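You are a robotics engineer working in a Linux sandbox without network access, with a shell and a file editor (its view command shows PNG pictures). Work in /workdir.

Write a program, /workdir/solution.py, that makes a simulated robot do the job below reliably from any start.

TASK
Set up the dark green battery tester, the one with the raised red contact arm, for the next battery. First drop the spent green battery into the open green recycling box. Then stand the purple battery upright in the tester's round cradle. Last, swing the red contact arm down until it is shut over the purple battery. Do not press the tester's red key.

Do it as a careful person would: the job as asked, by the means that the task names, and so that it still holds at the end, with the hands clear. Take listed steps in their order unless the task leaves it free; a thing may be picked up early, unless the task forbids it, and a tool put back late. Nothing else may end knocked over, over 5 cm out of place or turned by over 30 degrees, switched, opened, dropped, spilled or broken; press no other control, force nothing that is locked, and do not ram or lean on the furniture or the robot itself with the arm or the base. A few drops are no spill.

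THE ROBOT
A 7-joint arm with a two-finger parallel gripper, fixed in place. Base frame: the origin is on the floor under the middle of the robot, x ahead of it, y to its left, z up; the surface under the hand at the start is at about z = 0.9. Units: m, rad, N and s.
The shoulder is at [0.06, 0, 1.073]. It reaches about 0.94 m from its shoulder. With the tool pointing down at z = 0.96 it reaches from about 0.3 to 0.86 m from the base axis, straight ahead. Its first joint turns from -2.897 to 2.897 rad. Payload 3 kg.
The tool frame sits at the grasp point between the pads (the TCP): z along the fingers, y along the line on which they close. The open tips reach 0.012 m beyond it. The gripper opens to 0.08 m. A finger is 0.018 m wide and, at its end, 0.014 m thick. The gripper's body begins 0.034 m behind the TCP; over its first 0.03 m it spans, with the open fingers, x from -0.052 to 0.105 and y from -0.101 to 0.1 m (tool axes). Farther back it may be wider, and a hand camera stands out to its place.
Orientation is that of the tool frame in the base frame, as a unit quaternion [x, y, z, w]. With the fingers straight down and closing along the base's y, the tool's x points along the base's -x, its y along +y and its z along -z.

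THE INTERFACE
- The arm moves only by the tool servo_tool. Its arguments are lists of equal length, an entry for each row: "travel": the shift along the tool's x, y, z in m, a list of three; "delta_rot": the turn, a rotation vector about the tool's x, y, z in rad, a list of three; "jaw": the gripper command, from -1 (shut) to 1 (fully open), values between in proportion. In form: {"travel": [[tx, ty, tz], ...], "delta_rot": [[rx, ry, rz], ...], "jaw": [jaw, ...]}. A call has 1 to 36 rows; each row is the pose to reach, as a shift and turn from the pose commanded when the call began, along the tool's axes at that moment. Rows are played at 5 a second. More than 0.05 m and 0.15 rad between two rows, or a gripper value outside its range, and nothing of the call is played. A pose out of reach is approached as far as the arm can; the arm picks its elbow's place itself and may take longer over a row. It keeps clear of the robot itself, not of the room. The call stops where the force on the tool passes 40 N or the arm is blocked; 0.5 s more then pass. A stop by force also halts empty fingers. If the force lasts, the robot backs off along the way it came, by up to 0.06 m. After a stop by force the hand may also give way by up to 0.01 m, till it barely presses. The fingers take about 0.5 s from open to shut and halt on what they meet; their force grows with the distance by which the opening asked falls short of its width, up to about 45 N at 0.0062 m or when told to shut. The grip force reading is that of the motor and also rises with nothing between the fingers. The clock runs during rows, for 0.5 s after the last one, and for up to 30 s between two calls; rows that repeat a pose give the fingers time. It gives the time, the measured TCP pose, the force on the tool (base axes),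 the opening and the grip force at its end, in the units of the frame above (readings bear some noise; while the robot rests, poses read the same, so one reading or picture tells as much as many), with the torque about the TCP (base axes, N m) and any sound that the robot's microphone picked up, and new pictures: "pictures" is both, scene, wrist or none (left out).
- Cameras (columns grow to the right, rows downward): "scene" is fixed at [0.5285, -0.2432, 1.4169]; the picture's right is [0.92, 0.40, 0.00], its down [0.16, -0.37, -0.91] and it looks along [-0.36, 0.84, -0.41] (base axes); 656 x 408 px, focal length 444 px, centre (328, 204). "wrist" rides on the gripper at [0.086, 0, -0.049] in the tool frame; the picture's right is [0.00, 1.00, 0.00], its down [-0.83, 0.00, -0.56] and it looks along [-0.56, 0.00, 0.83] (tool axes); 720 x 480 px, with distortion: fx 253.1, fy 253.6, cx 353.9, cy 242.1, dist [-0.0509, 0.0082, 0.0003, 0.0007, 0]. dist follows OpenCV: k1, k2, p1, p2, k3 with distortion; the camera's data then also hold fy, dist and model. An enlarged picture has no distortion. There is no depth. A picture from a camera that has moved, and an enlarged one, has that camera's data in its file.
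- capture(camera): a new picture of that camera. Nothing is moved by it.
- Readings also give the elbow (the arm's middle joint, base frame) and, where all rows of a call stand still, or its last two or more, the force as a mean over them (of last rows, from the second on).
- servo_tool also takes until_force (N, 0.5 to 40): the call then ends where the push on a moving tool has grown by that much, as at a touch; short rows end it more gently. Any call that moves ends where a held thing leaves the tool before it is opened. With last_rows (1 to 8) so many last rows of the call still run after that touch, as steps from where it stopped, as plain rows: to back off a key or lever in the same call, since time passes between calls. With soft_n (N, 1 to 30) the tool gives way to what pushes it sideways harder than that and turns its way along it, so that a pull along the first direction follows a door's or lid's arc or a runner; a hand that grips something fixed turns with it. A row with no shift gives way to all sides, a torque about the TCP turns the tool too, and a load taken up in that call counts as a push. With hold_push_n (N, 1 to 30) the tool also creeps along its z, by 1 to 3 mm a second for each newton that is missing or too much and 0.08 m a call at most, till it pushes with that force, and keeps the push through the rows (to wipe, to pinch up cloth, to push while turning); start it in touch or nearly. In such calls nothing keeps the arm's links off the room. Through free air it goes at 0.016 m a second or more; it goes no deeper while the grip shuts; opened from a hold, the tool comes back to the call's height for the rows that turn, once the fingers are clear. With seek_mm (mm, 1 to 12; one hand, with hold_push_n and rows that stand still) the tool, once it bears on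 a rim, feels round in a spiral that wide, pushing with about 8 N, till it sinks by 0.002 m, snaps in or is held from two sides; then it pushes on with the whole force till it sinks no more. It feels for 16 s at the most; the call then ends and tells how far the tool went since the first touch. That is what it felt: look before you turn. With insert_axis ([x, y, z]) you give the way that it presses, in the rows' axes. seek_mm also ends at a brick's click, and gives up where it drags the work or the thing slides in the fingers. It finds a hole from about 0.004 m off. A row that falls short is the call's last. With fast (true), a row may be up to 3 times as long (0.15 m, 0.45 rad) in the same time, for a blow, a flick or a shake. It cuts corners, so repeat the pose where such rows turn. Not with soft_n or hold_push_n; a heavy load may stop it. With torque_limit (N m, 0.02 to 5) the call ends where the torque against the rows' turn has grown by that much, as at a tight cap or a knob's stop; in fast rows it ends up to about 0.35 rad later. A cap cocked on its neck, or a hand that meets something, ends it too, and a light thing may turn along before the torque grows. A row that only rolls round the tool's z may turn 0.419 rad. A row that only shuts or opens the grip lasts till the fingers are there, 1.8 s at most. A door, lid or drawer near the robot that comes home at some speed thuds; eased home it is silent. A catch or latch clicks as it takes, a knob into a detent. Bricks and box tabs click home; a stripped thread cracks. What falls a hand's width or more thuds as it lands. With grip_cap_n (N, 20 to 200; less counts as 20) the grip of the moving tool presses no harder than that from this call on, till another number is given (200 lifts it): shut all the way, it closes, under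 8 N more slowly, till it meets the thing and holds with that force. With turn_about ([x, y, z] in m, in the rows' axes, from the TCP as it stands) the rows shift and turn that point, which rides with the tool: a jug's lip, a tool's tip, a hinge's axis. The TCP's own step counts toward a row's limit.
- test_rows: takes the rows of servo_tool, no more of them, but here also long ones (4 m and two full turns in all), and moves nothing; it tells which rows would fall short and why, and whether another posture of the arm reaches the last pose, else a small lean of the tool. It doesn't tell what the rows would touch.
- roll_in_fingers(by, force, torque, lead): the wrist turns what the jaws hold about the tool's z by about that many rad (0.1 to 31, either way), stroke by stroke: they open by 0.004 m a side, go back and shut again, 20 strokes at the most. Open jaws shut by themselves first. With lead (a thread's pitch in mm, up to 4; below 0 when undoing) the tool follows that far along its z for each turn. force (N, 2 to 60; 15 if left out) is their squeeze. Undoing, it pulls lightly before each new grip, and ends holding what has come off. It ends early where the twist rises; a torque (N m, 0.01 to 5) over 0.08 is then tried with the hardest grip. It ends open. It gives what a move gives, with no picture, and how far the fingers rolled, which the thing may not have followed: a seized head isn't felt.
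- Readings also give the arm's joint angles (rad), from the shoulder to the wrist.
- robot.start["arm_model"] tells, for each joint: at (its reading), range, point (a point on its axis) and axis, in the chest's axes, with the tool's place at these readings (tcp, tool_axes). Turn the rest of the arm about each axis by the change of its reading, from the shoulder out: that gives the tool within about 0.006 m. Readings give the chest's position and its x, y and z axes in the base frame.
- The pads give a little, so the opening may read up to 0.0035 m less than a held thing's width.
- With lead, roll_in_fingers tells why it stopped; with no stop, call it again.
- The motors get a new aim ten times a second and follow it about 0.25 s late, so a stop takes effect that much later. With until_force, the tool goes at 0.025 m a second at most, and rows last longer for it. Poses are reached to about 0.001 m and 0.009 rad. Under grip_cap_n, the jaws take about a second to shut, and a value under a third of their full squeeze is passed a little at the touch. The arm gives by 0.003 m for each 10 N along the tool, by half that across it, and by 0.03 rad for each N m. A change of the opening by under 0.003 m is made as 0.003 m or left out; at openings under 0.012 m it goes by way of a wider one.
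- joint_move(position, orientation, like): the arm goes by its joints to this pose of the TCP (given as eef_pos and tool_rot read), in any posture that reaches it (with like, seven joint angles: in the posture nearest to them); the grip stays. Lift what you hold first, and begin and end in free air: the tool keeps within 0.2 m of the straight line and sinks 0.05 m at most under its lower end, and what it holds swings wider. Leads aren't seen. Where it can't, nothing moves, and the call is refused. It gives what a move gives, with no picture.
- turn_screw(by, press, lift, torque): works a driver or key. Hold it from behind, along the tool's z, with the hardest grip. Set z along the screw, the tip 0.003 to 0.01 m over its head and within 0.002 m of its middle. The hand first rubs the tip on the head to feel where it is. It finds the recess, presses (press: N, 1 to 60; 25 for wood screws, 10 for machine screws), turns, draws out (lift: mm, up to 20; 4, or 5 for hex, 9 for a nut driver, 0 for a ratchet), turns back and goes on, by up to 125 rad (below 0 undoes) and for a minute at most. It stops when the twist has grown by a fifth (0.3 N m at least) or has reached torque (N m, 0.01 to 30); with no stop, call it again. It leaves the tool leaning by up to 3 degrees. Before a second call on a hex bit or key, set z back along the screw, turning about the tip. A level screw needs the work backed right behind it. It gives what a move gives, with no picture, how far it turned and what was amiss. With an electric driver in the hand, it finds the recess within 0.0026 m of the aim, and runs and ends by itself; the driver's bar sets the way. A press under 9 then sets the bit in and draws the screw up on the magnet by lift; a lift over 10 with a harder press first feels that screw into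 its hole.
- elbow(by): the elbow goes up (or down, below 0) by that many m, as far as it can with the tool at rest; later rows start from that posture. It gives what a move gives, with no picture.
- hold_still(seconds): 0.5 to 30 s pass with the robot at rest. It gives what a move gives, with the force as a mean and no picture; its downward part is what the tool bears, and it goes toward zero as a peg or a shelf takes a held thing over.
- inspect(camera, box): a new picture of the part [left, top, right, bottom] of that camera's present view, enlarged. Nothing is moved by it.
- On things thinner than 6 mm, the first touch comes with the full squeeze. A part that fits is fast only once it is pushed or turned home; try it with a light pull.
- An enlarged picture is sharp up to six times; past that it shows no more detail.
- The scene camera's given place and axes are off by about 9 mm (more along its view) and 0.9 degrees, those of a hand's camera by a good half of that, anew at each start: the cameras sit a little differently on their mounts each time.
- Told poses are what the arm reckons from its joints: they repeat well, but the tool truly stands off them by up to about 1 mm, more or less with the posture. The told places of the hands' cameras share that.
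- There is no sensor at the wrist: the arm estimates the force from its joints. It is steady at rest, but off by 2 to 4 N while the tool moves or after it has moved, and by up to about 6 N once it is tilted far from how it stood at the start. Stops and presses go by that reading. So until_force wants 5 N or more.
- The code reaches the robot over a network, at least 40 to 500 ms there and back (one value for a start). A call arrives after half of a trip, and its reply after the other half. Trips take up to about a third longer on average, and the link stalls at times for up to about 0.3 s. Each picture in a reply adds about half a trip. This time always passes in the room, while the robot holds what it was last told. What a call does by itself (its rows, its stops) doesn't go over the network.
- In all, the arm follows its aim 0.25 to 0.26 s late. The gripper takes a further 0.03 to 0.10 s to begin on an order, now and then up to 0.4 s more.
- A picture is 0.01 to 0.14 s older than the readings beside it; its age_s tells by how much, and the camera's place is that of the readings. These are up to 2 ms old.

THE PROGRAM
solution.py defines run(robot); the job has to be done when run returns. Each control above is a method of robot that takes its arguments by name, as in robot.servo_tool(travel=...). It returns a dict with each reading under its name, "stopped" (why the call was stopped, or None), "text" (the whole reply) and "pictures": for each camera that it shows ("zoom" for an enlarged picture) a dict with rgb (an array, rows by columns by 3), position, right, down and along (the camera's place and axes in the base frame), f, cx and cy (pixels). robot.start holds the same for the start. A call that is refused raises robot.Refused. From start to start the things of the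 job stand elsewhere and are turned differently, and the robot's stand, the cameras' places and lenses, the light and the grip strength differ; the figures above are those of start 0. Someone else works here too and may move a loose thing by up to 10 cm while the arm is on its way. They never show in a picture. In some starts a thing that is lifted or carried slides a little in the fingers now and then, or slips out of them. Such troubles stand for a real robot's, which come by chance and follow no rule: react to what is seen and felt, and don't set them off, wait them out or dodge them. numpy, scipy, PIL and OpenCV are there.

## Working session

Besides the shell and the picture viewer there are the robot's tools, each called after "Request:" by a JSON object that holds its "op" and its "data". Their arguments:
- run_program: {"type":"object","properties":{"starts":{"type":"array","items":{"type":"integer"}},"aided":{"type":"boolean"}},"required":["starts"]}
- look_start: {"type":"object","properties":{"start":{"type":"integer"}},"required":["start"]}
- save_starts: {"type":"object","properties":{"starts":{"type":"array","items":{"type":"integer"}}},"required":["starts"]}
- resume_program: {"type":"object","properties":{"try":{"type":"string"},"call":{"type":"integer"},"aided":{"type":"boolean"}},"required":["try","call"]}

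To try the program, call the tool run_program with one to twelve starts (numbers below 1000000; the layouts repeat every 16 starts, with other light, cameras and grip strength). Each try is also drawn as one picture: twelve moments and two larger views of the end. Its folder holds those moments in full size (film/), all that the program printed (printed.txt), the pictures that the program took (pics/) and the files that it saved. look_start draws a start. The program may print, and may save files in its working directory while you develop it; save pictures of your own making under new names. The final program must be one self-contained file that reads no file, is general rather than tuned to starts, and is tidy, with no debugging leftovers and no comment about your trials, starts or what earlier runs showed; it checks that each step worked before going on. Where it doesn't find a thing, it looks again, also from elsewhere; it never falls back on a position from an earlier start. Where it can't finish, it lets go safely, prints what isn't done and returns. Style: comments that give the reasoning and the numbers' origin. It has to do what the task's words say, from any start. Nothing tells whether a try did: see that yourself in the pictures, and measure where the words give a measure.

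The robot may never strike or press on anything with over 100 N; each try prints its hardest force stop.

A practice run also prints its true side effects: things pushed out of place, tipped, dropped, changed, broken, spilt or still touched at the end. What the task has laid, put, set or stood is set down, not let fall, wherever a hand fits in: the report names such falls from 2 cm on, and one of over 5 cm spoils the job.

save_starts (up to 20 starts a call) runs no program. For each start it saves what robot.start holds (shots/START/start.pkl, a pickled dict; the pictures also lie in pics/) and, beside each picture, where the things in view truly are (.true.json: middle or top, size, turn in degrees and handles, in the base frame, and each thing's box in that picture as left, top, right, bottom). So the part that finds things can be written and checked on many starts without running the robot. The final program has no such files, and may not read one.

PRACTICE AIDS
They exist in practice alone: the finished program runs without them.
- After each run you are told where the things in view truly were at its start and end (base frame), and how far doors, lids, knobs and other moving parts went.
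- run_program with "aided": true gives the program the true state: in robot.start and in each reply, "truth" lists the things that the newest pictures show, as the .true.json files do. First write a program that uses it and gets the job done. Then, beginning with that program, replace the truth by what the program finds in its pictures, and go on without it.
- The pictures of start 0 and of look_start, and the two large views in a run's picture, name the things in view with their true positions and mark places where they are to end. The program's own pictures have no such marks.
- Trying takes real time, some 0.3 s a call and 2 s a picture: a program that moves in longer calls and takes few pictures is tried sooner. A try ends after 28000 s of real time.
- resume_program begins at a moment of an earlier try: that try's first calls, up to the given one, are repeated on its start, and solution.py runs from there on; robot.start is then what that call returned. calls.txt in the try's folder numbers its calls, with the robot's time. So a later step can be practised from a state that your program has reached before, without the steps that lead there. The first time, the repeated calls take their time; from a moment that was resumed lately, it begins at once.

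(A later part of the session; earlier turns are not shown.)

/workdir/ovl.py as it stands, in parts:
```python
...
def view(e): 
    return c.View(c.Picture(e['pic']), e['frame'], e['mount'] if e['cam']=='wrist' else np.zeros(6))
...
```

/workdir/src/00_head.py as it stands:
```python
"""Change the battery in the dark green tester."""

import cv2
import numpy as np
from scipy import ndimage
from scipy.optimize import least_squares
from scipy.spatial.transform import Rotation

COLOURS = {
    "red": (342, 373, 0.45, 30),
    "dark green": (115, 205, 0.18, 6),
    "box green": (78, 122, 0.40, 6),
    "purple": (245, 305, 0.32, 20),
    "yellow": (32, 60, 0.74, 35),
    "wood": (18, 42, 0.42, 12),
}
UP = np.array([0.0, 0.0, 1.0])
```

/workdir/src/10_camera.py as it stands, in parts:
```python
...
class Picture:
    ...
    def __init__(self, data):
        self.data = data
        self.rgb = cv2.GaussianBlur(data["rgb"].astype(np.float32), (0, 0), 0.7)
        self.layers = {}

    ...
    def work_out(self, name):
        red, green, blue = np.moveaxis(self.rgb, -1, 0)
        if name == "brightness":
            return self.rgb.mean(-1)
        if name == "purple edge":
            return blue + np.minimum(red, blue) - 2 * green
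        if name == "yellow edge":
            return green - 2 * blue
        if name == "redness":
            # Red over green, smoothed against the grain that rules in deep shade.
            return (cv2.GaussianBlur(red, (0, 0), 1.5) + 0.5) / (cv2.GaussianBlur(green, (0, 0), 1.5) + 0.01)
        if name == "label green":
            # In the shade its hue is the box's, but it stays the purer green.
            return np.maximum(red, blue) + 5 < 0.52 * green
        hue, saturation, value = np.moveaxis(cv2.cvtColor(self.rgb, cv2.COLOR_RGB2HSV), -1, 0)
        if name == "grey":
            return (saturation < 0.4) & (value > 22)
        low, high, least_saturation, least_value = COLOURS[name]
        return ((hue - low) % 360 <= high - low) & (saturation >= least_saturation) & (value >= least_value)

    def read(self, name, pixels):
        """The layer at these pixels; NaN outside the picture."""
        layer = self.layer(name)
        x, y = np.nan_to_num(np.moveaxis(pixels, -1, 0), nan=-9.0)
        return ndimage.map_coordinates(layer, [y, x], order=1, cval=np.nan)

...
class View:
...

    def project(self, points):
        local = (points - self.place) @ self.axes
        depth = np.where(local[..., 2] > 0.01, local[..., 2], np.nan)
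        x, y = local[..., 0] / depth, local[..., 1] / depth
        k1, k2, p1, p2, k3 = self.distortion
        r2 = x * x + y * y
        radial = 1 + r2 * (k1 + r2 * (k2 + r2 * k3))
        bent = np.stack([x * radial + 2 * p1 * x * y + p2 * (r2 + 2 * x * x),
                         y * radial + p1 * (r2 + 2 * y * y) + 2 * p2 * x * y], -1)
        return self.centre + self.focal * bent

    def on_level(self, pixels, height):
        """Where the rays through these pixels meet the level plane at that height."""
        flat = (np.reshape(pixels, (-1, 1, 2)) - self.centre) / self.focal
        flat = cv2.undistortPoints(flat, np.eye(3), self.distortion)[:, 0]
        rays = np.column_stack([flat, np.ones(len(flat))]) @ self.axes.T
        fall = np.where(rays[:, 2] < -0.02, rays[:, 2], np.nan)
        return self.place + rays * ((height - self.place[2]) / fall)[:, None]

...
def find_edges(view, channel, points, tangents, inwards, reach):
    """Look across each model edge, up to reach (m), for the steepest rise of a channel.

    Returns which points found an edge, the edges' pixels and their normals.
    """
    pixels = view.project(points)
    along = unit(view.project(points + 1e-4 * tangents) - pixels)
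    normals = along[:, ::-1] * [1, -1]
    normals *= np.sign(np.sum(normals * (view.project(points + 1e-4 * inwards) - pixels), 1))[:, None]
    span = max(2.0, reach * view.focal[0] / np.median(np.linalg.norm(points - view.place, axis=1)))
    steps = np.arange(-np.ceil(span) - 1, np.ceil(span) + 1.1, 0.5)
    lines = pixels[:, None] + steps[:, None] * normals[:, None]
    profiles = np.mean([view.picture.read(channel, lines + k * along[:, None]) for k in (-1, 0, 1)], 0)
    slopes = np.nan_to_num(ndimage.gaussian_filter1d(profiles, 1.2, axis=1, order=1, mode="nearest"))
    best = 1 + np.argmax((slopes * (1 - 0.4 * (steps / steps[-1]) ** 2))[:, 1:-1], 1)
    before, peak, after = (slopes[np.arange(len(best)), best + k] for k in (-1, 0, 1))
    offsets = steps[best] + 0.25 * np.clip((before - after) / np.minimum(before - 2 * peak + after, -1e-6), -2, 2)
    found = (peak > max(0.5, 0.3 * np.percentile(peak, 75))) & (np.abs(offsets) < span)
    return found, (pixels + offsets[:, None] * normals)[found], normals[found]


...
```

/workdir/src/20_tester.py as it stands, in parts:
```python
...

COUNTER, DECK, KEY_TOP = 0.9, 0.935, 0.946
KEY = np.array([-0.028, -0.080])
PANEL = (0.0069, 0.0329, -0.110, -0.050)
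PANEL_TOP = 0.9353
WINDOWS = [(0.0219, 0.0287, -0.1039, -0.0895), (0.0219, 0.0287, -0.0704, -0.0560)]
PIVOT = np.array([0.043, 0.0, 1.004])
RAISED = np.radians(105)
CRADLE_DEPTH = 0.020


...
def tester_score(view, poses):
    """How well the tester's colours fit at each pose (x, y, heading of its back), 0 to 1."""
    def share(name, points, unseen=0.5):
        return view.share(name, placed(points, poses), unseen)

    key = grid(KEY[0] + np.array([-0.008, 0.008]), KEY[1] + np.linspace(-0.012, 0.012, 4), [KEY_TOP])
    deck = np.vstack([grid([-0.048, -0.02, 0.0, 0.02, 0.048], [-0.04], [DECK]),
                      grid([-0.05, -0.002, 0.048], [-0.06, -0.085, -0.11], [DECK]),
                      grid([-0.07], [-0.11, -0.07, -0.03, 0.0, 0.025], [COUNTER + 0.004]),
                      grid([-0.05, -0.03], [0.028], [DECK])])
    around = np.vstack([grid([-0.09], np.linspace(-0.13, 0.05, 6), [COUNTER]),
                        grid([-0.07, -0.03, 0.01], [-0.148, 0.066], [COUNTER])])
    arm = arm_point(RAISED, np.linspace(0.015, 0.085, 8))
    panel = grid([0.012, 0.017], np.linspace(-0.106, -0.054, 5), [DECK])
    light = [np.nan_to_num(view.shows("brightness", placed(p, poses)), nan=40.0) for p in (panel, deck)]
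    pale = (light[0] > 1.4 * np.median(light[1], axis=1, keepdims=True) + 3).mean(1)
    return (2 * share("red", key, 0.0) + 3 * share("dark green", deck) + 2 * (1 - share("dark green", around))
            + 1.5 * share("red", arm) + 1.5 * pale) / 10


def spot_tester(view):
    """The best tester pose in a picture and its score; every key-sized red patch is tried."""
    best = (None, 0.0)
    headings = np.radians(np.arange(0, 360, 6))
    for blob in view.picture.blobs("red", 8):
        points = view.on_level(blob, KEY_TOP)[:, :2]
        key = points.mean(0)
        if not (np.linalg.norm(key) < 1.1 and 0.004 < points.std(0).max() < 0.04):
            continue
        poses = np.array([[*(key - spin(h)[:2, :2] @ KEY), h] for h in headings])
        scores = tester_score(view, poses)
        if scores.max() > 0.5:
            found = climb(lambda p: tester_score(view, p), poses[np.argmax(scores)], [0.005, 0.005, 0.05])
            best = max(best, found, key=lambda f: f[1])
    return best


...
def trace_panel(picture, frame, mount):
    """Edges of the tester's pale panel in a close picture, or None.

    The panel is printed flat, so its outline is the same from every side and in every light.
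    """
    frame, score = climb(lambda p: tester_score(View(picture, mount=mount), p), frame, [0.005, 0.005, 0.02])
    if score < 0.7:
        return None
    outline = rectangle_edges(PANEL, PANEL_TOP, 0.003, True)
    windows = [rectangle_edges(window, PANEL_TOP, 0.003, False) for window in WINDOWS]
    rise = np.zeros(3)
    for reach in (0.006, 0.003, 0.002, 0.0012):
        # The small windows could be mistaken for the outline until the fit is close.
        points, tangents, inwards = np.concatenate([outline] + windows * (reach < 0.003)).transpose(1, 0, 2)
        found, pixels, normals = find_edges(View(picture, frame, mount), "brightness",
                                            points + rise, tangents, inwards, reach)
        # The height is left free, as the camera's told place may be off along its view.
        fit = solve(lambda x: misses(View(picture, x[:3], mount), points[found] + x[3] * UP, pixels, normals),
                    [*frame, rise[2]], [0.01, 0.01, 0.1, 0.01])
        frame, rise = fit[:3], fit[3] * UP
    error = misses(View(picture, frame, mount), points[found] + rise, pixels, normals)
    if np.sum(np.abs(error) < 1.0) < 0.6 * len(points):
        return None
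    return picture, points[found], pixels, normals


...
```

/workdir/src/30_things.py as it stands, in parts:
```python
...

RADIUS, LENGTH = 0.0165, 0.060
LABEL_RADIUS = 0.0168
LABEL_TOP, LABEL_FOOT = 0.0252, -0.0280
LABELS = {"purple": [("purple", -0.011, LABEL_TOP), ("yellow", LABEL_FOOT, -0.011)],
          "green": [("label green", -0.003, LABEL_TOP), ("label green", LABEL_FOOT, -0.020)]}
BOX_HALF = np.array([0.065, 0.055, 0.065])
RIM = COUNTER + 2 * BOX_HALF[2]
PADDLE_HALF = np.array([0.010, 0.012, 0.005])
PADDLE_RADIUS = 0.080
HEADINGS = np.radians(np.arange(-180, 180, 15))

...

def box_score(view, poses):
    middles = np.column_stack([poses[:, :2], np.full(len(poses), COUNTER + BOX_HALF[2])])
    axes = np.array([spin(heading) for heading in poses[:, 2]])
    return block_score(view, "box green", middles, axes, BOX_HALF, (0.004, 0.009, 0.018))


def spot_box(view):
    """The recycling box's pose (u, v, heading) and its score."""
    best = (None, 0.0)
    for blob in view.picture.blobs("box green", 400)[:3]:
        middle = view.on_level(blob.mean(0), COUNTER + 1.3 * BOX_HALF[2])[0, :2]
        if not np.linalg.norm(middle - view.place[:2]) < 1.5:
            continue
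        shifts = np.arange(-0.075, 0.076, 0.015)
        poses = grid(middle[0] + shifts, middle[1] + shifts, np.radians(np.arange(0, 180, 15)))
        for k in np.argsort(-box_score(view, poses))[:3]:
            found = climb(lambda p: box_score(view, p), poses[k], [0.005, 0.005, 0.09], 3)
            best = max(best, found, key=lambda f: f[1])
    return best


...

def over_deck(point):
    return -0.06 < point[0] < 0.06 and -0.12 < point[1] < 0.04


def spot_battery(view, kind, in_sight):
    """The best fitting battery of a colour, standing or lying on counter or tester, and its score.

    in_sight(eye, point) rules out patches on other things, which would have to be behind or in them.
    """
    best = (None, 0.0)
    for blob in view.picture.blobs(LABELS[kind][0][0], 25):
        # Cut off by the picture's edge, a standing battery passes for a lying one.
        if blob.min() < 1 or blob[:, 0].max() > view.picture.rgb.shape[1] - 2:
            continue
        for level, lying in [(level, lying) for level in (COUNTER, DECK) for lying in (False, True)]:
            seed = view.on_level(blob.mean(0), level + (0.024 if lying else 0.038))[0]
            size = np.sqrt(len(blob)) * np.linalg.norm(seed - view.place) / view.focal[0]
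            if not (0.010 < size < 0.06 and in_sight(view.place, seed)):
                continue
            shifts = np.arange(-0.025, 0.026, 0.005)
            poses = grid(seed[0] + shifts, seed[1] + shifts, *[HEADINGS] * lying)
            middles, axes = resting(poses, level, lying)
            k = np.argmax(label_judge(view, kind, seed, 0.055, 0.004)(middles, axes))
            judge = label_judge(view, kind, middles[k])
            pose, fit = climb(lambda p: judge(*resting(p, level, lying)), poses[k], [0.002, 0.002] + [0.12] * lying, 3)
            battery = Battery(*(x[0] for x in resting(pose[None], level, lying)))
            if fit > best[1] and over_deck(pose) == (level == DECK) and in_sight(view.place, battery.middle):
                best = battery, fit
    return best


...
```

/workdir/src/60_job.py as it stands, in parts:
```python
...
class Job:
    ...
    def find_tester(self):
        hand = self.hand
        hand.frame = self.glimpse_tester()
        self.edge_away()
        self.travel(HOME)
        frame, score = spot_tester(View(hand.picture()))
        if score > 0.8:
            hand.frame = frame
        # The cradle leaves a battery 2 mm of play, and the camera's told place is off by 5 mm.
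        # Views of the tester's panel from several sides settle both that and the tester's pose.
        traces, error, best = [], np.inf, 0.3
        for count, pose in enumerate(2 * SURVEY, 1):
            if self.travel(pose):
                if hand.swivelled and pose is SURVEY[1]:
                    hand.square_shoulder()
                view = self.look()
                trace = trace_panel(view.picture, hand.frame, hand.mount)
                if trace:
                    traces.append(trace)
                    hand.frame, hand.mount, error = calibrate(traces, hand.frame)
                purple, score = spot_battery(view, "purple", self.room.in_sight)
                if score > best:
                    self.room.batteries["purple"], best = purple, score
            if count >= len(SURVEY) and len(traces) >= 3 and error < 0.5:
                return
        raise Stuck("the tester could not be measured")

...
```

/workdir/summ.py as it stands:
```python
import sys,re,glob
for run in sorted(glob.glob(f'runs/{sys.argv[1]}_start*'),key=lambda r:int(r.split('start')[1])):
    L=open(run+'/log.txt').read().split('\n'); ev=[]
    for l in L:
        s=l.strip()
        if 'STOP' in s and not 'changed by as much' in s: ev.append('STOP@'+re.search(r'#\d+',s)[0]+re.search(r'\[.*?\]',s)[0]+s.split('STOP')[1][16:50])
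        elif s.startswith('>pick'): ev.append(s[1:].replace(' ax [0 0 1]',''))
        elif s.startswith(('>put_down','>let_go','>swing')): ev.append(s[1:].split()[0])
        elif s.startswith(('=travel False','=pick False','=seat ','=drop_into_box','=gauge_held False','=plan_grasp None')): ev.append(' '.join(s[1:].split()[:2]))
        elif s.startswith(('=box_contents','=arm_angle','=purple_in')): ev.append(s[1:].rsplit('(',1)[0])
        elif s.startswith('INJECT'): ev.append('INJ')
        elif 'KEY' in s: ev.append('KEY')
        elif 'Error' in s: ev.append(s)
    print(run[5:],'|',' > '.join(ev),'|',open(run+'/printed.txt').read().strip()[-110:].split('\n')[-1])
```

Request:
{"op": "run_program", "data": {"starts": [1000,1001,1002,1003,1005,1006,1009,1012], "aided": true}}

```text
start 1000: the program ran to its end; ended at 118 s after 109 calls; force stops 0; side effects: none; picture: runs/021_start1000/film.png
truly, at the start (base frame, m): battery middle [0.267, 0.536, 0.965], turned -135.0 degrees; battery recycling box middle [0.355, 0.658, 0.965], turned 142.0 degrees; battery middle [0.271, 0.278, 0.93], turned -39.0 degrees; battery cradle top [0.267, 0.536, 0.935], turned -45.0 degrees; battery tester contact arm middle [0.307, 0.576, 1.052], turned to 105.0 degrees (shut 0.0, open 105.0); soap press lever middle [0.042, 0.65, 1.217], turned to -0.0 degrees (shut 0.0, open 55.0); soap press ram middle [0.069, 0.677, 1.051], slid to 0.0 (shut 0.0, open 0.037); soap press punch middle [0.069, 0.677, 1.001], slid to -0.0 (shut 0.0, open 0.01); soap bar middle [-0.062, 0.525, 0.913], turned -45.0 degrees; battery test key middle [0.304, 0.46, 0.942], slid to -0.0 (shut 0.0, open 0.003); duster middle [0.207, 0.867, 1.309], its own corners [[0.125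, 0.938, 1.238], [0.271, 0.789, 1.242], [0.284, 0.801, 1.24], [0.139, 0.95, 1.242]], 13% lying open
truly, at the end (base frame, m): battery recycling box middle [0.351, 0.655, 0.965], turned 142.0 degrees; battery middle [0.268, 0.536, 0.965], turned 27.0 degrees; battery cradle top [0.267, 0.536, 0.935], turned -45.0 degrees; battery tester contact arm middle [0.262, 0.531, 1.006], turned to 2.8 degrees (shut 0.0, open 105.0); battery test key middle [0.304, 0.46, 0.942], slid to -0.0 (shut 0.0, open 0.003); light bulb middle [0.38, 0.281, 0.956], turned -135.0 degrees; soap press lever middle [0.042, 0.65, 1.217], turned to -0.0 degrees (shut 0.0, open 55.0); light bulb middle [0.437, 0.225, 0.956], turned -135.0 degrees; soap press ram middle [0.069, 0.677, 1.051], slid to 0.0 (shut 0.0, open 0.037); soap press punch middle [0.069, 0.677, 1.001], slid to -0.0 (shut 0.0, open 0.01); light bulb middle [0.494, 0.168, 0.956], turned -135.0 degrees; bulb test key middle [0.55, 0.274, 0.957], slid to -0.0 (shut 0.0, open 0.003); soap bar middle [-0.062, 0.525, 0.913], turned -45.0 degrees
truly, parts that move: battery tester contact arm turns from 0 (shut) to 105 (open) degrees: 105 at the start, 1.9 to 105 on the way, 2.8 at the end; soap press lever turns from 0 (shut) to 55 (open) degrees: -0 at the start, -0 to -0 on the way, -0 at the end; soap press ram slides from 0 (shut) to 37 (open) mm: 0 at the start, 0 to 0 on the way, 0 at the end; soap press punch slides from 0 (shut) to 10 (open) mm: -0 at the start, -0 to -0 on the way, -0 at the end; battery test key slides from 0 (shut) to 3 (open) mm: -0 at the start, -0 to -0 on the way, -0 at the end; bulb test key slides from 0 (shut) to 3 (open) mm: -0 at the start, -0 to -0 on the way, -0 at the end
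Done.

start 1001: the program ran to its end; ended at 102 s after 92 calls; force stops 0; side effects: none; picture: runs/021_start1001/film.png
truly, at the start (base frame, m): battery middle [0.303, 0.501, 0.965], turned -135.0 degrees; battery recycling box middle [0.501, 0.511, 0.965], turned -146.0 degrees; battery middle [0.361, 0.026, 0.93], turned -26.0 degrees; battery cradle top [0.303, 0.501, 0.935], turned -45.0 degrees; battery tester contact arm middle [0.342, 0.54, 1.052], turned to 105.0 degrees (shut 0.0, open 105.0); light bulb middle [0.416, 0.246, 0.956], turned -135.0 degrees; battery test key middle [0.339, 0.424, 0.942], slid to -0.0 (shut 0.0, open 0.003); soap press lever middle [0.078, 0.615, 1.217], turned to -0.0 degrees (shut 0.0, open 55.0); light bulb middle [0.472, 0.19, 0.956], turned -135.0 degrees; light bulb middle [0.529, 0.133, 0.956], turned -135.0 degrees
truly, at the end (base frame, m): battery recycling box middle [0.499, 0.509, 0.965], turned -146.0 degrees; battery middle [0.303, 0.5, 0.965], turned -161.0 degrees; battery cradle top [0.303, 0.501, 0.935], turned -45.0 degrees; battery tester contact arm middle [0.298, 0.496, 1.005], turned to 1.4 degrees (shut 0.0, open 105.0); battery test key middle [0.339, 0.424, 0.942], slid to -0.0 (shut 0.0, open 0.003); light bulb middle [0.416, 0.246, 0.956], turned -135.0 degrees; soap press lever middle [0.078, 0.615, 1.217], turned to -0.0 degrees (shut 0.0, open 55.0); soap bar middle [0.093, 0.371, 0.913], turned -45.0 degrees; light bulb middle [0.472, 0.19, 0.956], turned -135.0 degrees; soap press ram middle [0.105, 0.642, 1.051], slid to 0.0 (shut 0.0, open 0.037); soap press punch middle [0.105, 0.642, 1.001], slid to -0.0 (shut 0.0, open 0.01); soap bar middle [0.015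, 0.449, 0.913], turned -45.0 degrees; light bulb middle [0.529, 0.133, 0.956], turned -135.0 degrees; bulb test key middle [0.585, 0.239, 0.957], slid to -0.0 (shut 0.0, open 0.003)
truly, parts that move: battery tester contact arm turns from 0 (shut) to 105 (open) degrees: 105 at the start, 1.3 to 105 on the way, 1.4 at the end; battery test key slides from 0 (shut) to 3 (open) mm: -0 at the start, -0 to -0 on the way, -0 at the end; soap press lever turns from 0 (shut) to 55 (open) degrees: -0 at the start, -0 to -0 on the way, -0 at the end; soap press ram slides from 0 (shut) to 37 (open) mm: 0 at the start, 0 to 0 on the way, 0 at the end; soap press punch slides from 0 (shut) to 10 (open) mm: -0 at the start, -0 to -0 on the way, -0 at the end; bulb test key slides from 0 (shut) to 3 (open) mm: -0 at the start, -0 to -0 on the way, -0 at the end
Done.

start 1002: the program ran to its end; ended at 100 s after 84 calls; force stops 0; side effects: none; picture: runs/021_start1002/film.png
truly, at the start (base frame, m): battery middle [0.16, 0.618, 0.965], turned -90.0 degrees; battery recycling box middle [0.157, 0.77, 0.965], turned -2.0 degrees; battery middle [0.418, 0.326, 0.93], turned 58.0 degrees; battery cradle top [0.16, 0.618, 0.935], turned 0.0 degrees; battery tester contact arm middle [0.16, 0.674, 1.052], turned to 105.0 degrees (shut 0.0, open 105.0); light bulb middle [0.42, 0.518, 0.956], turned -90.0 degrees; light bulb middle [0.5, 0.518, 0.956], turned -90.0 degrees; soap press lever middle [-0.08, 0.54, 1.217], turned to -0.0 degrees (shut 0.0, open 55.0); battery test key middle [0.24, 0.59, 0.942], slid to -0.0 (shut 0.0, open 0.003)
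truly, at the end (base frame, m): battery recycling box middle [0.157, 0.766, 0.965], turned -2.0 degrees; battery middle [0.161, 0.618, 0.965], turned 58.0 degrees; battery cradle top [0.16, 0.618, 0.935], turned 0.0 degrees; battery tester contact arm middle [0.16, 0.611, 1.005], turned to 1.4 degrees (shut 0.0, open 105.0); battery test key middle [0.24, 0.59, 0.942], slid to -0.0 (shut 0.0, open 0.003); light bulb middle [0.42, 0.518, 0.956], turned -90.0 degrees; soap press lever middle [-0.08, 0.54, 1.217], turned to -0.0 degrees (shut 0.0, open 55.0); soap bar middle [0.077, 0.378, 0.913], turned 0.0 degrees; light bulb middle [0.5, 0.518, 0.956], turned -90.0 degrees; soap press ram middle [-0.08, 0.578, 1.051], slid to 0.0 (shut 0.0, open 0.037); soap press punch middle [-0.08, 0.578, 1.001], slid to -0.0 (shut 0.0, open 0.01); soap bar middle [-0.033, 0.378, 0.913], turned 0.0 degrees; light bulb middle [0.58, 0.518, 0.956], turned -90.0 degrees; bulb test key middle [0.545, 0.633, 0.957], slid to -0.0 (shut 0.0, open 0.003)
truly, parts that move: battery tester contact arm turns from 0 (shut) to 105 (open) degrees: 105 at the start, 1.3 to 105 on the way, 1.4 at the end; soap press lever turns from 0 (shut) to 55 (open) degrees: -0 at the start, -0 to -0 on the way, -0 at the end; battery test key slides from 0 (shut) to 3 (open) mm: -0 at the start, -0 to -0 on the way, -0 at the end; bulb test key slides from 0 (shut) to 3 (open) mm: -0 at the start, -0 to -0 on the way, -0 at the end; soap press ram slides from 0 (shut) to 37 (open) mm: 0 at the start, 0 to 0 on the way, 0 at the end; soap press punch slides from 0 (shut) to 10 (open) mm: -0 at the start, -0 to -0 on the way, -0 at the end
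Done.

start 1003: the program ran to its end; ended at 97 s after 82 calls; force stops 0; side effects: none; picture: runs/021_start1003/film.png
truly, at the start (base frame, m): battery middle [0.303, 0.501, 0.965], turned -135.0 degrees; battery recycling box middle [0.488, 0.536, 0.965], turned -37.0 degrees; battery middle [0.286, 0.317, 0.93], turned 131.0 degrees; battery cradle top [0.303, 0.501, 0.935], turned -45.0 degrees; battery tester contact arm middle [0.342, 0.54, 1.052], turned to 105.0 degrees (shut 0.0, open 105.0); light bulb middle [0.416, 0.246, 0.956], turned -135.0 degrees; light bulb middle [0.472, 0.19, 0.956], turned -135.0 degrees; light bulb middle [0.529, 0.133, 0.956], turned -135.0 degrees; bulb test key middle [0.585, 0.239, 0.957], slid to -0.0 (shut 0.0, open 0.003); battery test key middle [0.339, 0.424, 0.942], slid to -0.0 (shut 0.0, open 0.003); paint tin middle [0.628, 0.034, 0.956], turned -45.0 degrees; paint tin middle [0.543, -0.051, 0.956], turned -45.0 degrees
truly, at the end (base frame, m): battery recycling box middle [0.487, 0.535, 0.965], turned -37.0 degrees; battery middle [0.303, 0.501, 0.965], turned -169.0 degrees; battery cradle top [0.303, 0.501, 0.935], turned -45.0 degrees; battery tester contact arm middle [0.298, 0.496, 1.005], turned to 1.4 degrees (shut 0.0, open 105.0); battery test key middle [0.339, 0.424, 0.942], slid to -0.0 (shut 0.0, open 0.003); light bulb middle [0.416, 0.246, 0.956], turned -135.0 degrees; soap press lever middle [0.078, 0.615, 1.217], turned to -0.0 degrees (shut 0.0, open 55.0); light bulb middle [0.472, 0.19, 0.956], turned -135.0 degrees; soap bar middle [0.054, 0.409, 0.913], turned -45.0 degrees; soap press ram middle [0.105, 0.642, 1.051], slid to 0.0 (shut 0.0, open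 0.037); soap press punch middle [0.105, 0.642, 1.001], slid to -0.0 (shut 0.0, open 0.01); light bulb middle [0.529, 0.133, 0.956], turned -135.0 degrees; bulb test key middle [0.585, 0.239, 0.957], slid to -0.0 (shut 0.0, open 0.003); soap bar middle [-0.023, 0.487, 0.913], turned -45.0 degrees
truly, parts that move: battery tester contact arm turns from 0 (shut) to 105 (open) degrees: 105 at the start, 1.3 to 105 on the way, 1.4 at the end; bulb test key slides from 0 (shut) to 3 (open) mm: -0 at the start, -0 to -0 on the way, -0 at the end; battery test key slides from 0 (shut) to 3 (open) mm: -0 at the start, -0 to -0 on the way, -0 at the end; soap press lever turns from 0 (shut) to 55 (open) degrees: -0 at the start, -0 to -0 on the way, -0 at the end; soap press ram slides from 0 (shut) to 37 (open) mm: 0 at the start, 0 to 0 on the way, 0 at the end; soap press punch slides from 0 (shut) to 10 (open) mm: -0 at the start, -0 to -0 on the way, -0 at the end
Done.

start 1005: the program ran to its end; ended at 101 s after 92 calls; force stops 0; side effects: none; picture: runs/021_start1005/film.png
truly, at the start (base frame, m): battery middle [0.267, 0.536, 0.965], turned -135.0 degrees; battery recycling box middle [0.481, 0.528, 0.965], turned 34.0 degrees; battery middle [0.128, 0.308, 0.93], turned 2.0 degrees; battery cradle top [0.267, 0.536, 0.935], turned -45.0 degrees; battery tester contact arm middle [0.307, 0.576, 1.052], turned to 105.0 degrees (shut 0.0, open 105.0); soap press lever middle [0.042, 0.65, 1.217], turned to -0.0 degrees (shut 0.0, open 55.0); soap press ram middle [0.069, 0.677, 1.051], slid to 0.0 (shut 0.0, open 0.037); soap press punch middle [0.069, 0.677, 1.001], slid to -0.0 (shut 0.0, open 0.01); duster middle [0.207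, 0.867, 1.309], its own corners [[0.125, 0.938, 1.238], [0.271, 0.789, 1.242], [0.284, 0.801, 1.24], [0.139, 0.95, 1.242]], 13% lying open; soap bar middle [-0.016, 0.479, 0.913], turned -45.0 degrees; soap bar middle [-0.093, 0.557, 0.913], turned -45.0 degrees
truly, at the end (base frame, m): battery recycling box middle [0.478, 0.526, 0.965], turned 34.0 degrees; battery middle [0.267, 0.536, 0.965], turned 52.0 degrees; battery cradle top [0.267, 0.536, 0.935], turned -45.0 degrees; battery tester contact arm middle [0.262, 0.531, 1.005], turned to 1.4 degrees (shut 0.0, open 105.0); battery test key middle [0.304, 0.46, 0.942], slid to -0.0 (shut 0.0, open 0.003); light bulb middle [0.38, 0.281, 0.956], turned -135.0 degrees; soap press lever middle [0.042, 0.65, 1.217], turned to -0.0 degrees (shut 0.0, open 55.0); light bulb middle [0.437, 0.225, 0.956], turned -135.0 degrees; soap press ram middle [0.069, 0.677, 1.051], slid to 0.0 (shut 0.0, open 0.037); soap bar middle [-0.016, 0.479, 0.913], turned -45.0 degrees; soap press punch middle [0.069, 0.677, 1.001], slid to -0.0 (shut 0.0, open 0.01); light bulb middle [0.494, 0.168, 0.956], turned -135.0 degrees; bulb test key middle [0.55, 0.274, 0.957], slid to -0.0 (shut 0.0, open 0.003)
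truly, parts that move: battery tester contact arm turns from 0 (shut) to 105 (open) degrees: 105 at the start, 1.3 to 105 on the way, 1.4 at the end; soap press lever turns from 0 (shut) to 55 (open) degrees: -0 at the start, -0 to -0 on the way, -0 at the end; soap press ram slides from 0 (shut) to 37 (open) mm: 0 at the start, 0 to 0 on the way, 0 at the end; soap press punch slides from 0 (shut) to 10 (open) mm: -0 at the start, -0 to -0 on the way, -0 at the end; battery test key slides from 0 (shut) to 3 (open) mm: -0 at the start, -0 to -0 on the way, -0 at the end; bulb test key slides from 0 (shut) to 3 (open) mm: -0 at the start, -0 to -0 on the way, -0 at the end
Done.

start 1006: the program ran to its end; ended at 88 s after 85 calls; force stops 0; side effects: none; picture: runs/021_start1006/film.png
truly, at the start (base frame, m): battery middle [0.232, 0.571, 0.965], turned -135.0 degrees; battery recycling box middle [0.388, 0.616, 0.965], turned -56.0 degrees; battery middle [0.173, 0.427, 0.93], turned -34.0 degrees; battery cradle top [0.232, 0.571, 0.935], turned -45.0 degrees; battery tester contact arm middle [0.271, 0.611, 1.052], turned to 105.0 degrees (shut 0.0, open 105.0); light bulb middle [0.402, 0.26, 0.956], turned -135.0 degrees; light bulb middle [0.458, 0.204, 0.956], turned -135.0 degrees; light bulb middle [0.345, 0.317, 0.956], turned -135.0 degrees; bulb test key middle [0.515, 0.31, 0.957], slid to -0.0 (shut 0.0, open 0.003); paint tin middle [0.557, 0.105, 0.956], turned -45.0 degrees; paint tin middle [0.472, 0.02, 0.956], turned -45.0 degrees
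truly, at the end (base frame, m): battery recycling box middle [0.389, 0.617, 0.965], turned -56.0 degrees; battery middle [0.232, 0.572, 0.965], turned -34.0 degrees; battery cradle top [0.232, 0.571, 0.935], turned -45.0 degrees; battery tester contact arm middle [0.227, 0.566, 1.005], turned to 1.4 degrees (shut 0.0, open 105.0); battery test key middle [0.269, 0.495, 0.942], slid to -0.0 (shut 0.0, open 0.003); light bulb middle [0.345, 0.317, 0.956], turned -135.0 degrees; soap press lever middle [0.007, 0.686, 1.217], turned to -0.0 degrees (shut 0.0, open 55.0); light bulb middle [0.402, 0.26, 0.956], turned -135.0 degrees; soap bar middle [-0.022, 0.486, 0.913], turned -45.0 degrees; soap press ram middle [0.034, 0.713, 1.051], slid to 0.0 (shut 0.0, open 0.037); soap press punch middle [0.034, 0.713, 1.001], slid to -0.0 (shut 0.0, open 0.01); light bulb middle [0.458, 0.204, 0.956], turned -135.0 degrees; bulb test key middle [0.515, 0.31, 0.957], slid to -0.0 (shut 0.0, open 0.003); soap bar middle [-0.1, 0.564, 0.913], turned -45.0 degrees
truly, parts that move: battery tester contact arm turns from 0 (shut) to 105 (open) degrees: 105 at the start, 1.3 to 105 on the way, 1.4 at the end; bulb test key slides from 0 (shut) to 3 (open) mm: -0 at the start, -0 to -0 on the way, -0 at the end; battery test key slides from 0 (shut) to 3 (open) mm: -0 at the start, -0 to -0 on the way, -0 at the end; soap press lever turns from 0 (shut) to 55 (open) degrees: -0 at the start, -0 to -0 on the way, -0 at the end; soap press ram slides from 0 (shut) to 37 (open) mm: 0 at the start, 0 to 0 on the way, 0 at the end; soap press punch slides from 0 (shut) to 10 (open) mm: -0 at the start, -0 to -0 on the way, -0 at the end
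Done.

start 1009: the program ran to its end; ended at 93 s after 78 calls; force stops 0; side effects: none; picture: runs/021_start1009/film.png
truly, at the start (base frame, m): battery middle [0.267, 0.536, 0.965], turned -135.0 degrees; battery recycling box middle [0.486, 0.536, 0.965], turned -45.0 degrees; battery middle [0.228, 0.312, 0.93], turned -177.0 degrees; battery cradle top [0.267, 0.536, 0.935], turned -45.0 degrees; battery tester contact arm middle [0.307, 0.576, 1.052], turned to 105.0 degrees (shut 0.0, open 105.0); soap press lever middle [0.042, 0.65, 1.217], turned to -0.0 degrees (shut 0.0, open 55.0); soap press ram middle [0.069, 0.677, 1.051], slid to 0.0 (shut 0.0, open 0.037); soap press punch middle [0.069, 0.677, 1.001], slid to -0.0 (shut 0.0, open 0.01); soap bar middle [-0.033, 0.497, 0.913], turned -45.0 degrees; soap bar middle [0.045, 0.419, 0.913], turned -45.0 degrees; duster middle [0.207, 0.867, 1.309], its own corners [[0.125, 0.938, 1.238], [0.271, 0.789, 1.242], [0.284, 0.801, 1.24], [0.139, 0.95, 1.242]], 13% lying open; battery test key middle [0.304, 0.46, 0.942], slid to -0.0 (shut 0.0, open 0.003)
truly, at the end (base frame, m): battery recycling box middle [0.485, 0.534, 0.965], turned -45.0 degrees; battery middle [0.268, 0.537, 0.965], turned -101.0 degrees; battery cradle top [0.267, 0.536, 0.935], turned -45.0 degrees; battery tester contact arm middle [0.262, 0.531, 1.005], turned to 1.4 degrees (shut 0.0, open 105.0); battery test key middle [0.304, 0.46, 0.942], slid to -0.0 (shut 0.0, open 0.003); light bulb middle [0.38, 0.281, 0.956], turned -135.0 degrees; soap press lever middle [0.042, 0.65, 1.217], turned to -0.0 degrees (shut 0.0, open 55.0); soap bar middle [0.045, 0.419, 0.913], turned -45.0 degrees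; light bulb middle [0.437, 0.225, 0.956], turned -135.0 degrees; soap press ram middle [0.069, 0.677, 1.051], slid to 0.0 (shut 0.0, open 0.037); soap press punch middle [0.069, 0.677, 1.001], slid to -0.0 (shut 0.0, open 0.01); soap bar middle [-0.033, 0.497, 0.913], turned -45.0 degrees; light bulb middle [0.494, 0.168, 0.956], turned -135.0 degrees; bulb test key middle [0.55, 0.274, 0.957], slid to -0.0 (shut 0.0, open 0.003)
truly, parts that move: battery tester contact arm turns from 0 (shut) to 105 (open) degrees: 105 at the start, 1.3 to 105 on the way, 1.4 at the end; soap press lever turns from 0 (shut) to 55 (open) degrees: -0 at the start, -0 to -0 on the way, -0 at the end; soap press ram slides from 0 (shut) to 37 (open) mm: 0 at the start, 0 to 0 on the way, 0 at the end; soap press punch slides from 0 (shut) to 10 (open) mm: -0 at the start, -0 to -0 on the way, -0 at the end; battery test key slides from 0 (shut) to 3 (open) mm: -0 at the start, -0 to -0 on the way, -0 at the end; bulb test key slides from 0 (shut) to 3 (open) mm: -0 at the start, -0 to -0 on the way, -0 at the end
Done.

start 1012: the program ran to its end; ended at 122 s after 98 calls; force stops 0; side effects: none; picture: runs/021_start1012/film.png
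truly, at the start (base frame, m): battery middle [0.267, 0.536, 0.965], turned -135.0 degrees; battery recycling box middle [0.492, 0.53, 0.965], turned -45.0 degrees; battery middle [0.303, 0.129, 0.93], turned -66.0 degrees; battery cradle top [0.267, 0.536, 0.935], turned -45.0 degrees; battery tester contact arm middle [0.307, 0.576, 1.052], turned to 105.0 degrees (shut 0.0, open 105.0); light bulb middle [0.494, 0.168, 0.956], turned -135.0 degrees; light bulb middle [0.437, 0.225, 0.956], turned -135.0 degrees; paint tin middle [0.508, -0.015, 0.956], turned -45.0 degrees; light bulb middle [0.38, 0.282, 0.956], turned -135.0 degrees; paint tin middle [0.593, 0.069, 0.956], turned -45.0 degrees; bulb test key middle [0.55, 0.274, 0.957], slid to -0.0 (shut 0.0, open 0.003)
truly, at the end (base frame, m): battery recycling box middle [0.491, 0.529, 0.965], turned -45.0 degrees; battery middle [0.267, 0.536, 0.965], turned 81.0 degrees; battery cradle top [0.267, 0.536, 0.935], turned -45.0 degrees; battery tester contact arm middle [0.262, 0.531, 1.005], turned to 1.4 degrees (shut 0.0, open 105.0); battery test key middle [0.304, 0.46, 0.942], slid to -0.0 (shut 0.0, open 0.003); light bulb middle [0.38, 0.282, 0.956], turned -135.0 degrees; soap press lever middle [0.042, 0.65, 1.217], turned to -0.0 degrees (shut 0.0, open 55.0); soap bar middle [0.05, 0.414, 0.913], turned -45.0 degrees; light bulb middle [0.437, 0.225, 0.956], turned -135.0 degrees; soap press ram middle [0.069, 0.677, 1.051], slid to 0.0 (shut 0.0, open 0.037); soap press punch middle [0.069, 0.677, 1.001], slid to -0.0 (shut 0.0, open 0.01); soap bar middle [-0.028, 0.491, 0.913], turned -45.0 degrees; light bulb middle [0.494, 0.168, 0.956], turned -135.0 degrees; bulb test key middle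 [0.55, 0.274, 0.957], slid to -0.0 (shut 0.0, open 0.003)
truly, parts that move: battery tester contact arm turns from 0 (shut) to 105 (open) degrees: 105 at the start, 1.3 to 105 on the way, 1.4 at the end; bulb test key slides from 0 (shut) to 3 (open) mm: -0 at the start, -0 to -0 on the way, -0 at the end; battery test key slides from 0 (shut) to 3 (open) mm: -0 at the start, -0 to -0 on the way, -0 at the end; soap press lever turns from 0 (shut) to 55 (open) degrees: -0 at the start, -0 to -0 on the way, -0 at the end; soap press ram slides from 0 (shut) to 37 (open) mm: 0 at the start, 0 to 0 on the way, 0 at the end; soap press punch slides from 0 (shut) to 10 (open) mm: -0 at the start, -0 to -0 on the way, -0 at the end
Done.
```

```bash
cd /workdir && python3 summ.py 021 | cut -c1-420; for r in runs/0{10,13,16,19,21}_start*; do echo -n "${r:5}=$(grep -o 'arm [0-9.]*$' $r/log.txt | tail -1 | cut -c5-) "; done; echo; for s in 1000 1001; do grep -A12 '>swing' runs/021_start$s/log.txt | tail -7 | cut -c1-190; done
```

```text
021_start1000 | pick green B([0 0 0.965]) > drop_into_box True > box_contents 0.0007  > pick purple B([-0.1783 -0.1848 0.93]) > STOP@#59[-0.0382 -0.0003 1.021 -0.0011 0.4091]5: the held thing left the tool; t > travel False > seat False > let_go > pick purple B([-0.0935 -0.0019 0.93]) > STOP@#90[0.0027 -0.0014 0.9744 0.0012 0.4036]1: it sank and bears again, or is  > seat True > swing > arm_angle (0.0611, 0.6729)  > 
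021_start1001 | pick green B([0 0 0.965]) > drop_into_box True > box_contents 0.0006  > pick purple B([-0.2832 -0.3772 0.93]) > seat True > swing > arm_angle (0.0436, 0.5418)  > let_go | Done.
021_start1002 | pick green B([0 0 0.965]) > drop_into_box True > box_contents 0.0004  > travel False > pick purple B([-0.2923 -0.2591 0.93]) > STOP@#65[-0.0005 -0.0005 0.976 0.0006 0.3987]1: it sank and bears again, or is  > seat True > swing > arm_angle (0.0349, 0.6907)  > let_go | Done.
021_start1003 | pick green B([0 0 0.965]) > drop_into_box True > box_contents 0.0002  > pick purple B([-0.1389 -0.1198 0.93]) > seat True > swing > arm_angle (0.0262, 0.665)  > let_go | Done.
021_start1005 | pick green B([0 0 0.965]) > drop_into_box True > box_contents 0.0009  > pick purple B([-0.2604 -0.0635 0.93]) > seat True > swing > arm_angle (0.0436, 0.5956)  > let_go | Done.
021_start1006 | pick green B([0 0 0.965]) > drop_into_box True > box_contents 0.0012  > pick purple B([-0.1412 -0.0589 0.93]) > seat True > swing > arm_angle (0.0262, 0.6403)  > let_go | Done.
021_start1009 | pick green B([0 0 0.965]) > drop_into_box True > box_contents 0.0002  > pick purple B([-0.1848 -0.13 0.93]) > seat True > swing > arm_angle (0, 0.6513)  > let_go | Done.
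021_start1012 | pick green B([0 0 0.965]) > drop_into_box True > box_contents 0.0004  > pick purple B([-0.2596 -0.3084 0.93]) > pick False > let_go > pick purple B([-0.2514 -0.2411 0.93]) > seat True > swing > arm_angle (-0.0087, 0.577)  > let_go | Done.
010_start0=105.0 010_start1=1.4 010_start2=1.4 010_start3=2.8 010_start4=105.0 010_start6=2.7 013_start0=2.8 013_start12=2.8 013_start13=2.8 013_start4=2.8 013_start42= 013_start7=1.4 013_start8=1.4 013_start9=105.0 016_start122=1.4 016_start154=105.0 016_start298=2.8 016_start4=105.0 016_start42=105.0 016_start9=2.8 019_start11=1.4 019_start14=1.4 019_start15=2.8 019_start154=1.4 019_start4=1.4 019_start7=2.8 021_start1000=2.8 021_start1001=1.4 021_start1002=1.4 021_start1003=1.4 021_start1005=1.4 021_start1006=1.4 021_start1009=1.4 021_start1012=1.4 
    #99 servo r1 t 104.3 [0.0642 0.0004 1.081 0.0012 0.152] F [0.6 0.4 -0.2] w 0.0239 g 16.5 q [1.3 0.2 -0.1 1.8 -0 1 0.4]  
    #100 servo r1 t 105 [0.0642 0.0004 1.081 0.0012 0.152] F [0.4 0.4 -0.4] w 0.0239 g 16.1 q [1.3 0.2 -0.1 1.8 -0 1 0.4]  
    #101 servo r20 t 109.6 [-0.0356 -0.0007 1.019 0.0082 0.1513] F [1 -2.5 2.1] w 0.0239 g 16.2 q [1.3 -0 -0.1 2.3 -0.1 0.8 0.5]  
    #102 servo r5 t 111.2 [-0.0374 -0.0008 1.006 0.0063 0.1514] F [-0.5 -4.8 7.2] w 0.0239 g 16.8 q [1.3 0 -0.1 2.3 -0.1 0.7 0.5]  
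    #103 servo r1 t 113.4 [-0.0372 -0.0008 1.006 0.0098 0.1461] F [-0.6 0.1 0.2] w 0.0479 g 0.2 q [1.3 0 -0.1 2.3 -0.1 0.7 0.5]  
    #104 servo r1 t 114.1 [-0.0425 0 1.039 0.0005 0.1412] F [0.4 -0.6 -0.5] w 0.0479 g 0.1 q [1.3 -0.1 -0 2.3 -0.1 0.8 0.5]  
  >travel [-0.07 -0.03 1.08 0 0.35]
    #80 servo r4 t 86.1 [0.0638 0 1.081 0.0005 0.1536] F [-0.9 0.5 -0.4] w 0.0478 g 0 q [0.3 0.2 0.9 1.9 -0.2 1 0.5]  
    #81 servo r1 t 87.9 [0.0638 0.0001 1.081 0.0005 0.1536] F [-0.8 0.5 -0.8] w 0.0238 g 18.4 q [0.3 0.2 0.9 1.9 -0.2 1 0.5]  
    #82 servo r1 t 88.7 [0.0638 0.0001 1.081 0.0005 0.1536] F [-0.8 0.6 -0.8] w 0.0238 g 18.4 q [0.3 0.2 0.9 1.9 -0.2 1 0.5]  
    #83 servo r20 t 93.2 [-0.036 0.0001 1.019 -0.0041 0.1528] F [1.3 -0.5 -0.2] w 0.024 g 17.9 q [0.3 -0.1 0.9 2.3 0.1 0.7 0.3]  
    #84 servo r5 t 94.8 [-0.0373 0.0002 1.006 -0.0041 0.1528] F [-3.9 -2 7.3] w 0.0238 g 18.4 q [0.3 -0.1 0.9 2.4 0 0.7 0.3]  
    #85 servo r1 t 96.2 [-0.0374 0.0002 1.006 -0.004 0.151] F [-1.1 -0.2 -0.7] w 0.0478 g 0 q [0.3 -0.1 0.9 2.4 0 0.7 0.3]  
    #86 servo r1 t 97 [-0.0431 0.0001 1.039 -0.0033 0.1485] F [-1.5 -0.8 -1.6] w 0.0478 g 0 q [0.3 -0.2 0.9 2.3 0.1 0.8 0.3]  
```

```bash
cd /workdir && cp -r src src_v3 && python3 - <<'E'
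def sub(p,a,b):
    s=open(p).read(); assert s.count(a)==1,(p,a,s.count(a)); open(p,'w').write(s.replace(a,b))
open('src/00_head.py','w').write('''"""Set up the dark green battery tester for the next battery.

The spent green battery goes into the recycling box, the purple one is stood in the cradle, and
the contact arm is swung down on it. Each step ends with a look at what it did, and is taken up
again from what is seen if a battery slid, fell or was moved.

The cameras give no depth, so things are found by fitting models of their known size to the
pictures. The tester is found first. It sets the bench frame, in which all later poses are given:
the origin lies under the cradle's middle, u points to the tester's back, v to its left, z up.
Units are m, rad and N.
"""

import cv2
import numpy as np
from scipy import ndimage
from scipy.optimize import least_squares
from scipy.spatial.transform import Rotation

# Hue from and to (degrees), least saturation and least value (of 255). Taken from the things'
# own pixels and widened, as light, shade and the cameras' colour casts vary.
COLOURS = {
    "red": (342, 373, 0.45, 30),
    "dark green": (115, 205, 0.18, 6),
    "box green": (78, 122, 0.40, 6),
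    "purple": (245, 305, 0.32, 20),
    "yellow": (32, 60, 0.74, 35),
    "wood": (18, 42, 0.42, 12),
}
UP = np.array([0.0, 0.0, 1.0])
''')
p='src/10_camera.py'
sub(p,'''        self.rgb = cv2.GaussianBlur(data["rgb"].astype(np.float32), (0, 0), 0.7)''','''        # A slight blur takes the grain out of the colours.
        self.rgb = cv2.GaussianBlur(data["rgb"].astype(np.float32), (0, 0), 0.7)''')
sub(p,'''        if name == "purple edge":''','''        # These two rise from wood, metal or a finger to the purple label and to its yellow foot.
        if name == "purple edge":''')
sub(p,'''    def project(self, points):
''','''    def project(self, points):
        """The pixels of points, by OpenCV's lens model; NaN for those behind the camera."""
''')
sub(p,'''    best = 1 + np.argmax(''','''    # Of two like edges the nearer wins; a parabola through its peak gives the fraction of a pixel.
    best = 1 + np.argmax(''')
sub(p,'''    found = (peak > max(''','''    # An edge far weaker than the others is grain, or lies in a shadow.
    found = (peak > max(''')
p='src/20_tester.py'
sub(p,'''COUNTER, DECK, KEY_TOP = 0.9, 0.935, 0.946
KEY = np.array([-0.028, -0.080])
PANEL = (0.0069, 0.0329, -0.110, -0.050)
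PANEL_TOP = 0.9353
WINDOWS = [(0.0219, 0.0287, -0.1039, -0.0895), (0.0219, 0.0287, -0.0704, -0.0560)]
PIVOT = np.array([0.043, 0.0, 1.004])
RAISED = np.radians(105)
CRADLE_DEPTH = 0.020
''','''# The tester's measures in the bench frame, triangulated from close pictures of it.
COUNTER, DECK, KEY_TOP = 0.9, 0.935, 0.946     # heights; the deck is also the cradle's floor
CRADLE_DEPTH = 0.020
KEY = np.array([-0.028, -0.080])               # the red key's middle
PANEL = (0.0069, 0.0329, -0.110, -0.050)       # the pale panel: u from and to, v from and to
PANEL_TOP = 0.9353
WINDOWS = [(0.0219, 0.0287, -0.1039, -0.0895), (0.0219, 0.0287, -0.0704, -0.0560)]  # dark, in the panel
PIVOT = np.array([0.043, 0.0, 1.004])          # the contact arm's hinge
RAISED = np.radians(105)                       # ... and its top stop
''')
sub(p,'''    """How well the tester's colours fit at each pose (x, y, heading of its back), 0 to 1."""''','''    """How well the tester's colours fit at each pose (x, y, heading of its back), 0 to 1.

    It wants a red key on a dark green case that ends where it should, a raised red arm and a
    pale panel. The yellow bulb tester has a red key too, but none of the rest.
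    """''')
sub(p,'''        if not (np.linalg.norm(key) < 1.1 and 0.004''','''        # Within the arm's reach, and of about the key's size (24 by 36 mm).
        if not (np.linalg.norm(key) < 1.1 and 0.004''')
sub(p,'''    if np.sum(np.abs(error) < 1.0) < 0.6 * len(points):''','''    # A true fit has most of the outline within a pixel; glare or a finger may take the rest.
    if np.sum(np.abs(error) < 1.0) < 0.6 * len(points):''')
p='src/30_things.py'
sub(p,'''RADIUS, LENGTH = 0.0165, 0.060
LABEL_RADIUS = 0.0168
LABEL_TOP, LABEL_FOOT = 0.0252, -0.0280
LABELS =''','''# Both batteries are D cells. Their labels' bands, measured in close pictures, are given as
# colour, from and to, along the axis from the cell's middle towards its plus pole.
RADIUS, LENGTH = 0.0165, 0.060
LABEL_RADIUS = 0.0168
LABEL_TOP, LABEL_FOOT = 0.0252, -0.0280
LABELS =''')
sub(p,'''BOX_HALF = np.array''','''# Half sizes of the recycling box and of the paddle at the arm's end, measured likewise.
BOX_HALF = np.array''')
sub(p,'''PADDLE_RADIUS = 0.080
''','''PADDLE_RADIUS = 0.080                          # from the hinge to the paddle's middle
''')
sub(p,'''def box_score(view, poses):
''','''def box_score(view, poses):
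    """How well the box's silhouette fits at each pose; the wide margins draw a rough guess in."""
''')
sub(p,'''        middle = view.on_level(blob.mean(0), COUNTER + 1.3 * BOX_HALF[2])[0, :2]''','''        # Seen from above, the patch's middle lies somewhat over the box's own.
        middle = view.on_level(blob.mean(0), COUNTER + 1.3 * BOX_HALF[2])[0, :2]''')
sub(p,'''def over_deck(point):
''','''def over_deck(point):
    """Whether a point lies over the tester's case."""
''')
sub(p,'''            seed = view.on_level(blob.mean(0), level''','''            # The seed is the middle of what shows of the label; a patch of it is 1 to 6 cm across.
            seed = view.on_level(blob.mean(0), level''')
p='src/60_job.py'
sub(p,"# The cradle leaves a battery 2 mm of play, and","# The cradle leaves a battery 1.5 mm of play, and")
E
./build.sh dev; awk 'length>120{print FILENAME": "FNR}' src/*.py; grep -n -B3 -A3 "travel False" runs/021_start1002/log.txt | cut -c1-200; cat t_map.py
```

```text
96-      =seated_score 0 (0.0s)
97-      =spot_battery (None, 0) (0.0s)
98-    >travel [0.1558 0.0323 1.198 0.1459 0.299]
99:    =travel False (0.0s)
100-    >travel [-0.18 0 1.12 -0.9 0.2]
101-      #42 servo r20 t 47.3 [-0.1804 0.0005 1.12 -0.8981 0.2022] F [-1.2 1.5 -0.7] w 0.053 g 0.1 q [1.4 -0.4 -0 2.4 -0.2 1 0.8]  
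102-    =travel True (2.3s)
import sys,cv2
from t_route import *
from multiprocessing import Pool
def sets(b):
    m=b.middle+.003*UP
    o=grid([0,np.pi],[0,.25,-.25,-.5],[0,.012,-.012])
    yield [np.r_[m+s*b.axis,b.heading+t,l] for t,l,s in o],.062
    o=grid([0,np.pi],[0,.35,-.35],[0,.25,.5,-.25,-.5,-.75,-1.],[0,.018,-.018])
    yield [np.r_[m+s*b.axis+.004*UP,b.heading+t+k,l] for t,k,l,s in o],.05
    o=grid([-np.pi/2,np.pi/2],[0,.2,-.2],[0,.25,.5,.75,1,-.25,-.5,-.75,-1.])
    yield [np.r_[m+.002*UP,b.heading+t+k,l] for t,k,l in o],.08
def one(a):
    u,v,hd=a
    lev=DECK if over_deck((u,v)) else COUNTER
    b=Battery([u,v,lev+RADIUS],[np.cos(hd),np.sin(hd),0])
    if (r.distance(battery_balls(b)[:,:3])).min()<.011: return -1
    for k,(P,op) in enumerate(sets(b)):
        P=np.array(P); B=np.array([backed(p,.055) for p in P])
        g=np.minimum(r.clearance(P,op),r.clearance(B,op)); s=np.maximum(r.strain(P),r.strain(B))
        if np.any((g>.001)&(s<.14)): return k
    return 3
ims=[]
for s,box in ((4,[.145,-.165,1.57]),(0,[.146,.005,1.6]),(1,[.15,-.08,1.57])):
    h,r=mk(s); r.box=np.array(box)
    A=grid(np.arange(-.16,.21,.025),np.arange(-.26,.19,.025),np.radians([0,45,90,135]))
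    R=Pool(2).map(one,A)
    im=np.full((700,600,3),255,np.uint8); px=lambda u,v:(int(300-1200*(v+.04)),int(330-1200*u))
    for f in FIXTURES[2:]:
        if f[4]<1.1: cv2.rectangle(im,px(f[0],f[2]),px(f[1],f[3]),(150,150,150))
    cv2.polylines(im,[np.array([px(*p[:2]) for p in placed(np.array([[-1,-1,0],[1,-1,0],[1,1,0],[-1,1,0]])*BOX_HALF,r.box)[0]])],True,(0,150,0))
    for (u,v,hd),k in zip(A,R):
        if k>=0: d=.01*np.array([np.cos(hd),np.sin(hd)]); cv2.line(im,px(*((u,v)-d)),px(*((u,v)+d)),[(0,170,0),(255,120,0),(0,200,230),(0,0,255)][k],2)
    ims.append(im)
cv2.imwrite('v/a.png',np.hstack(ims))
```

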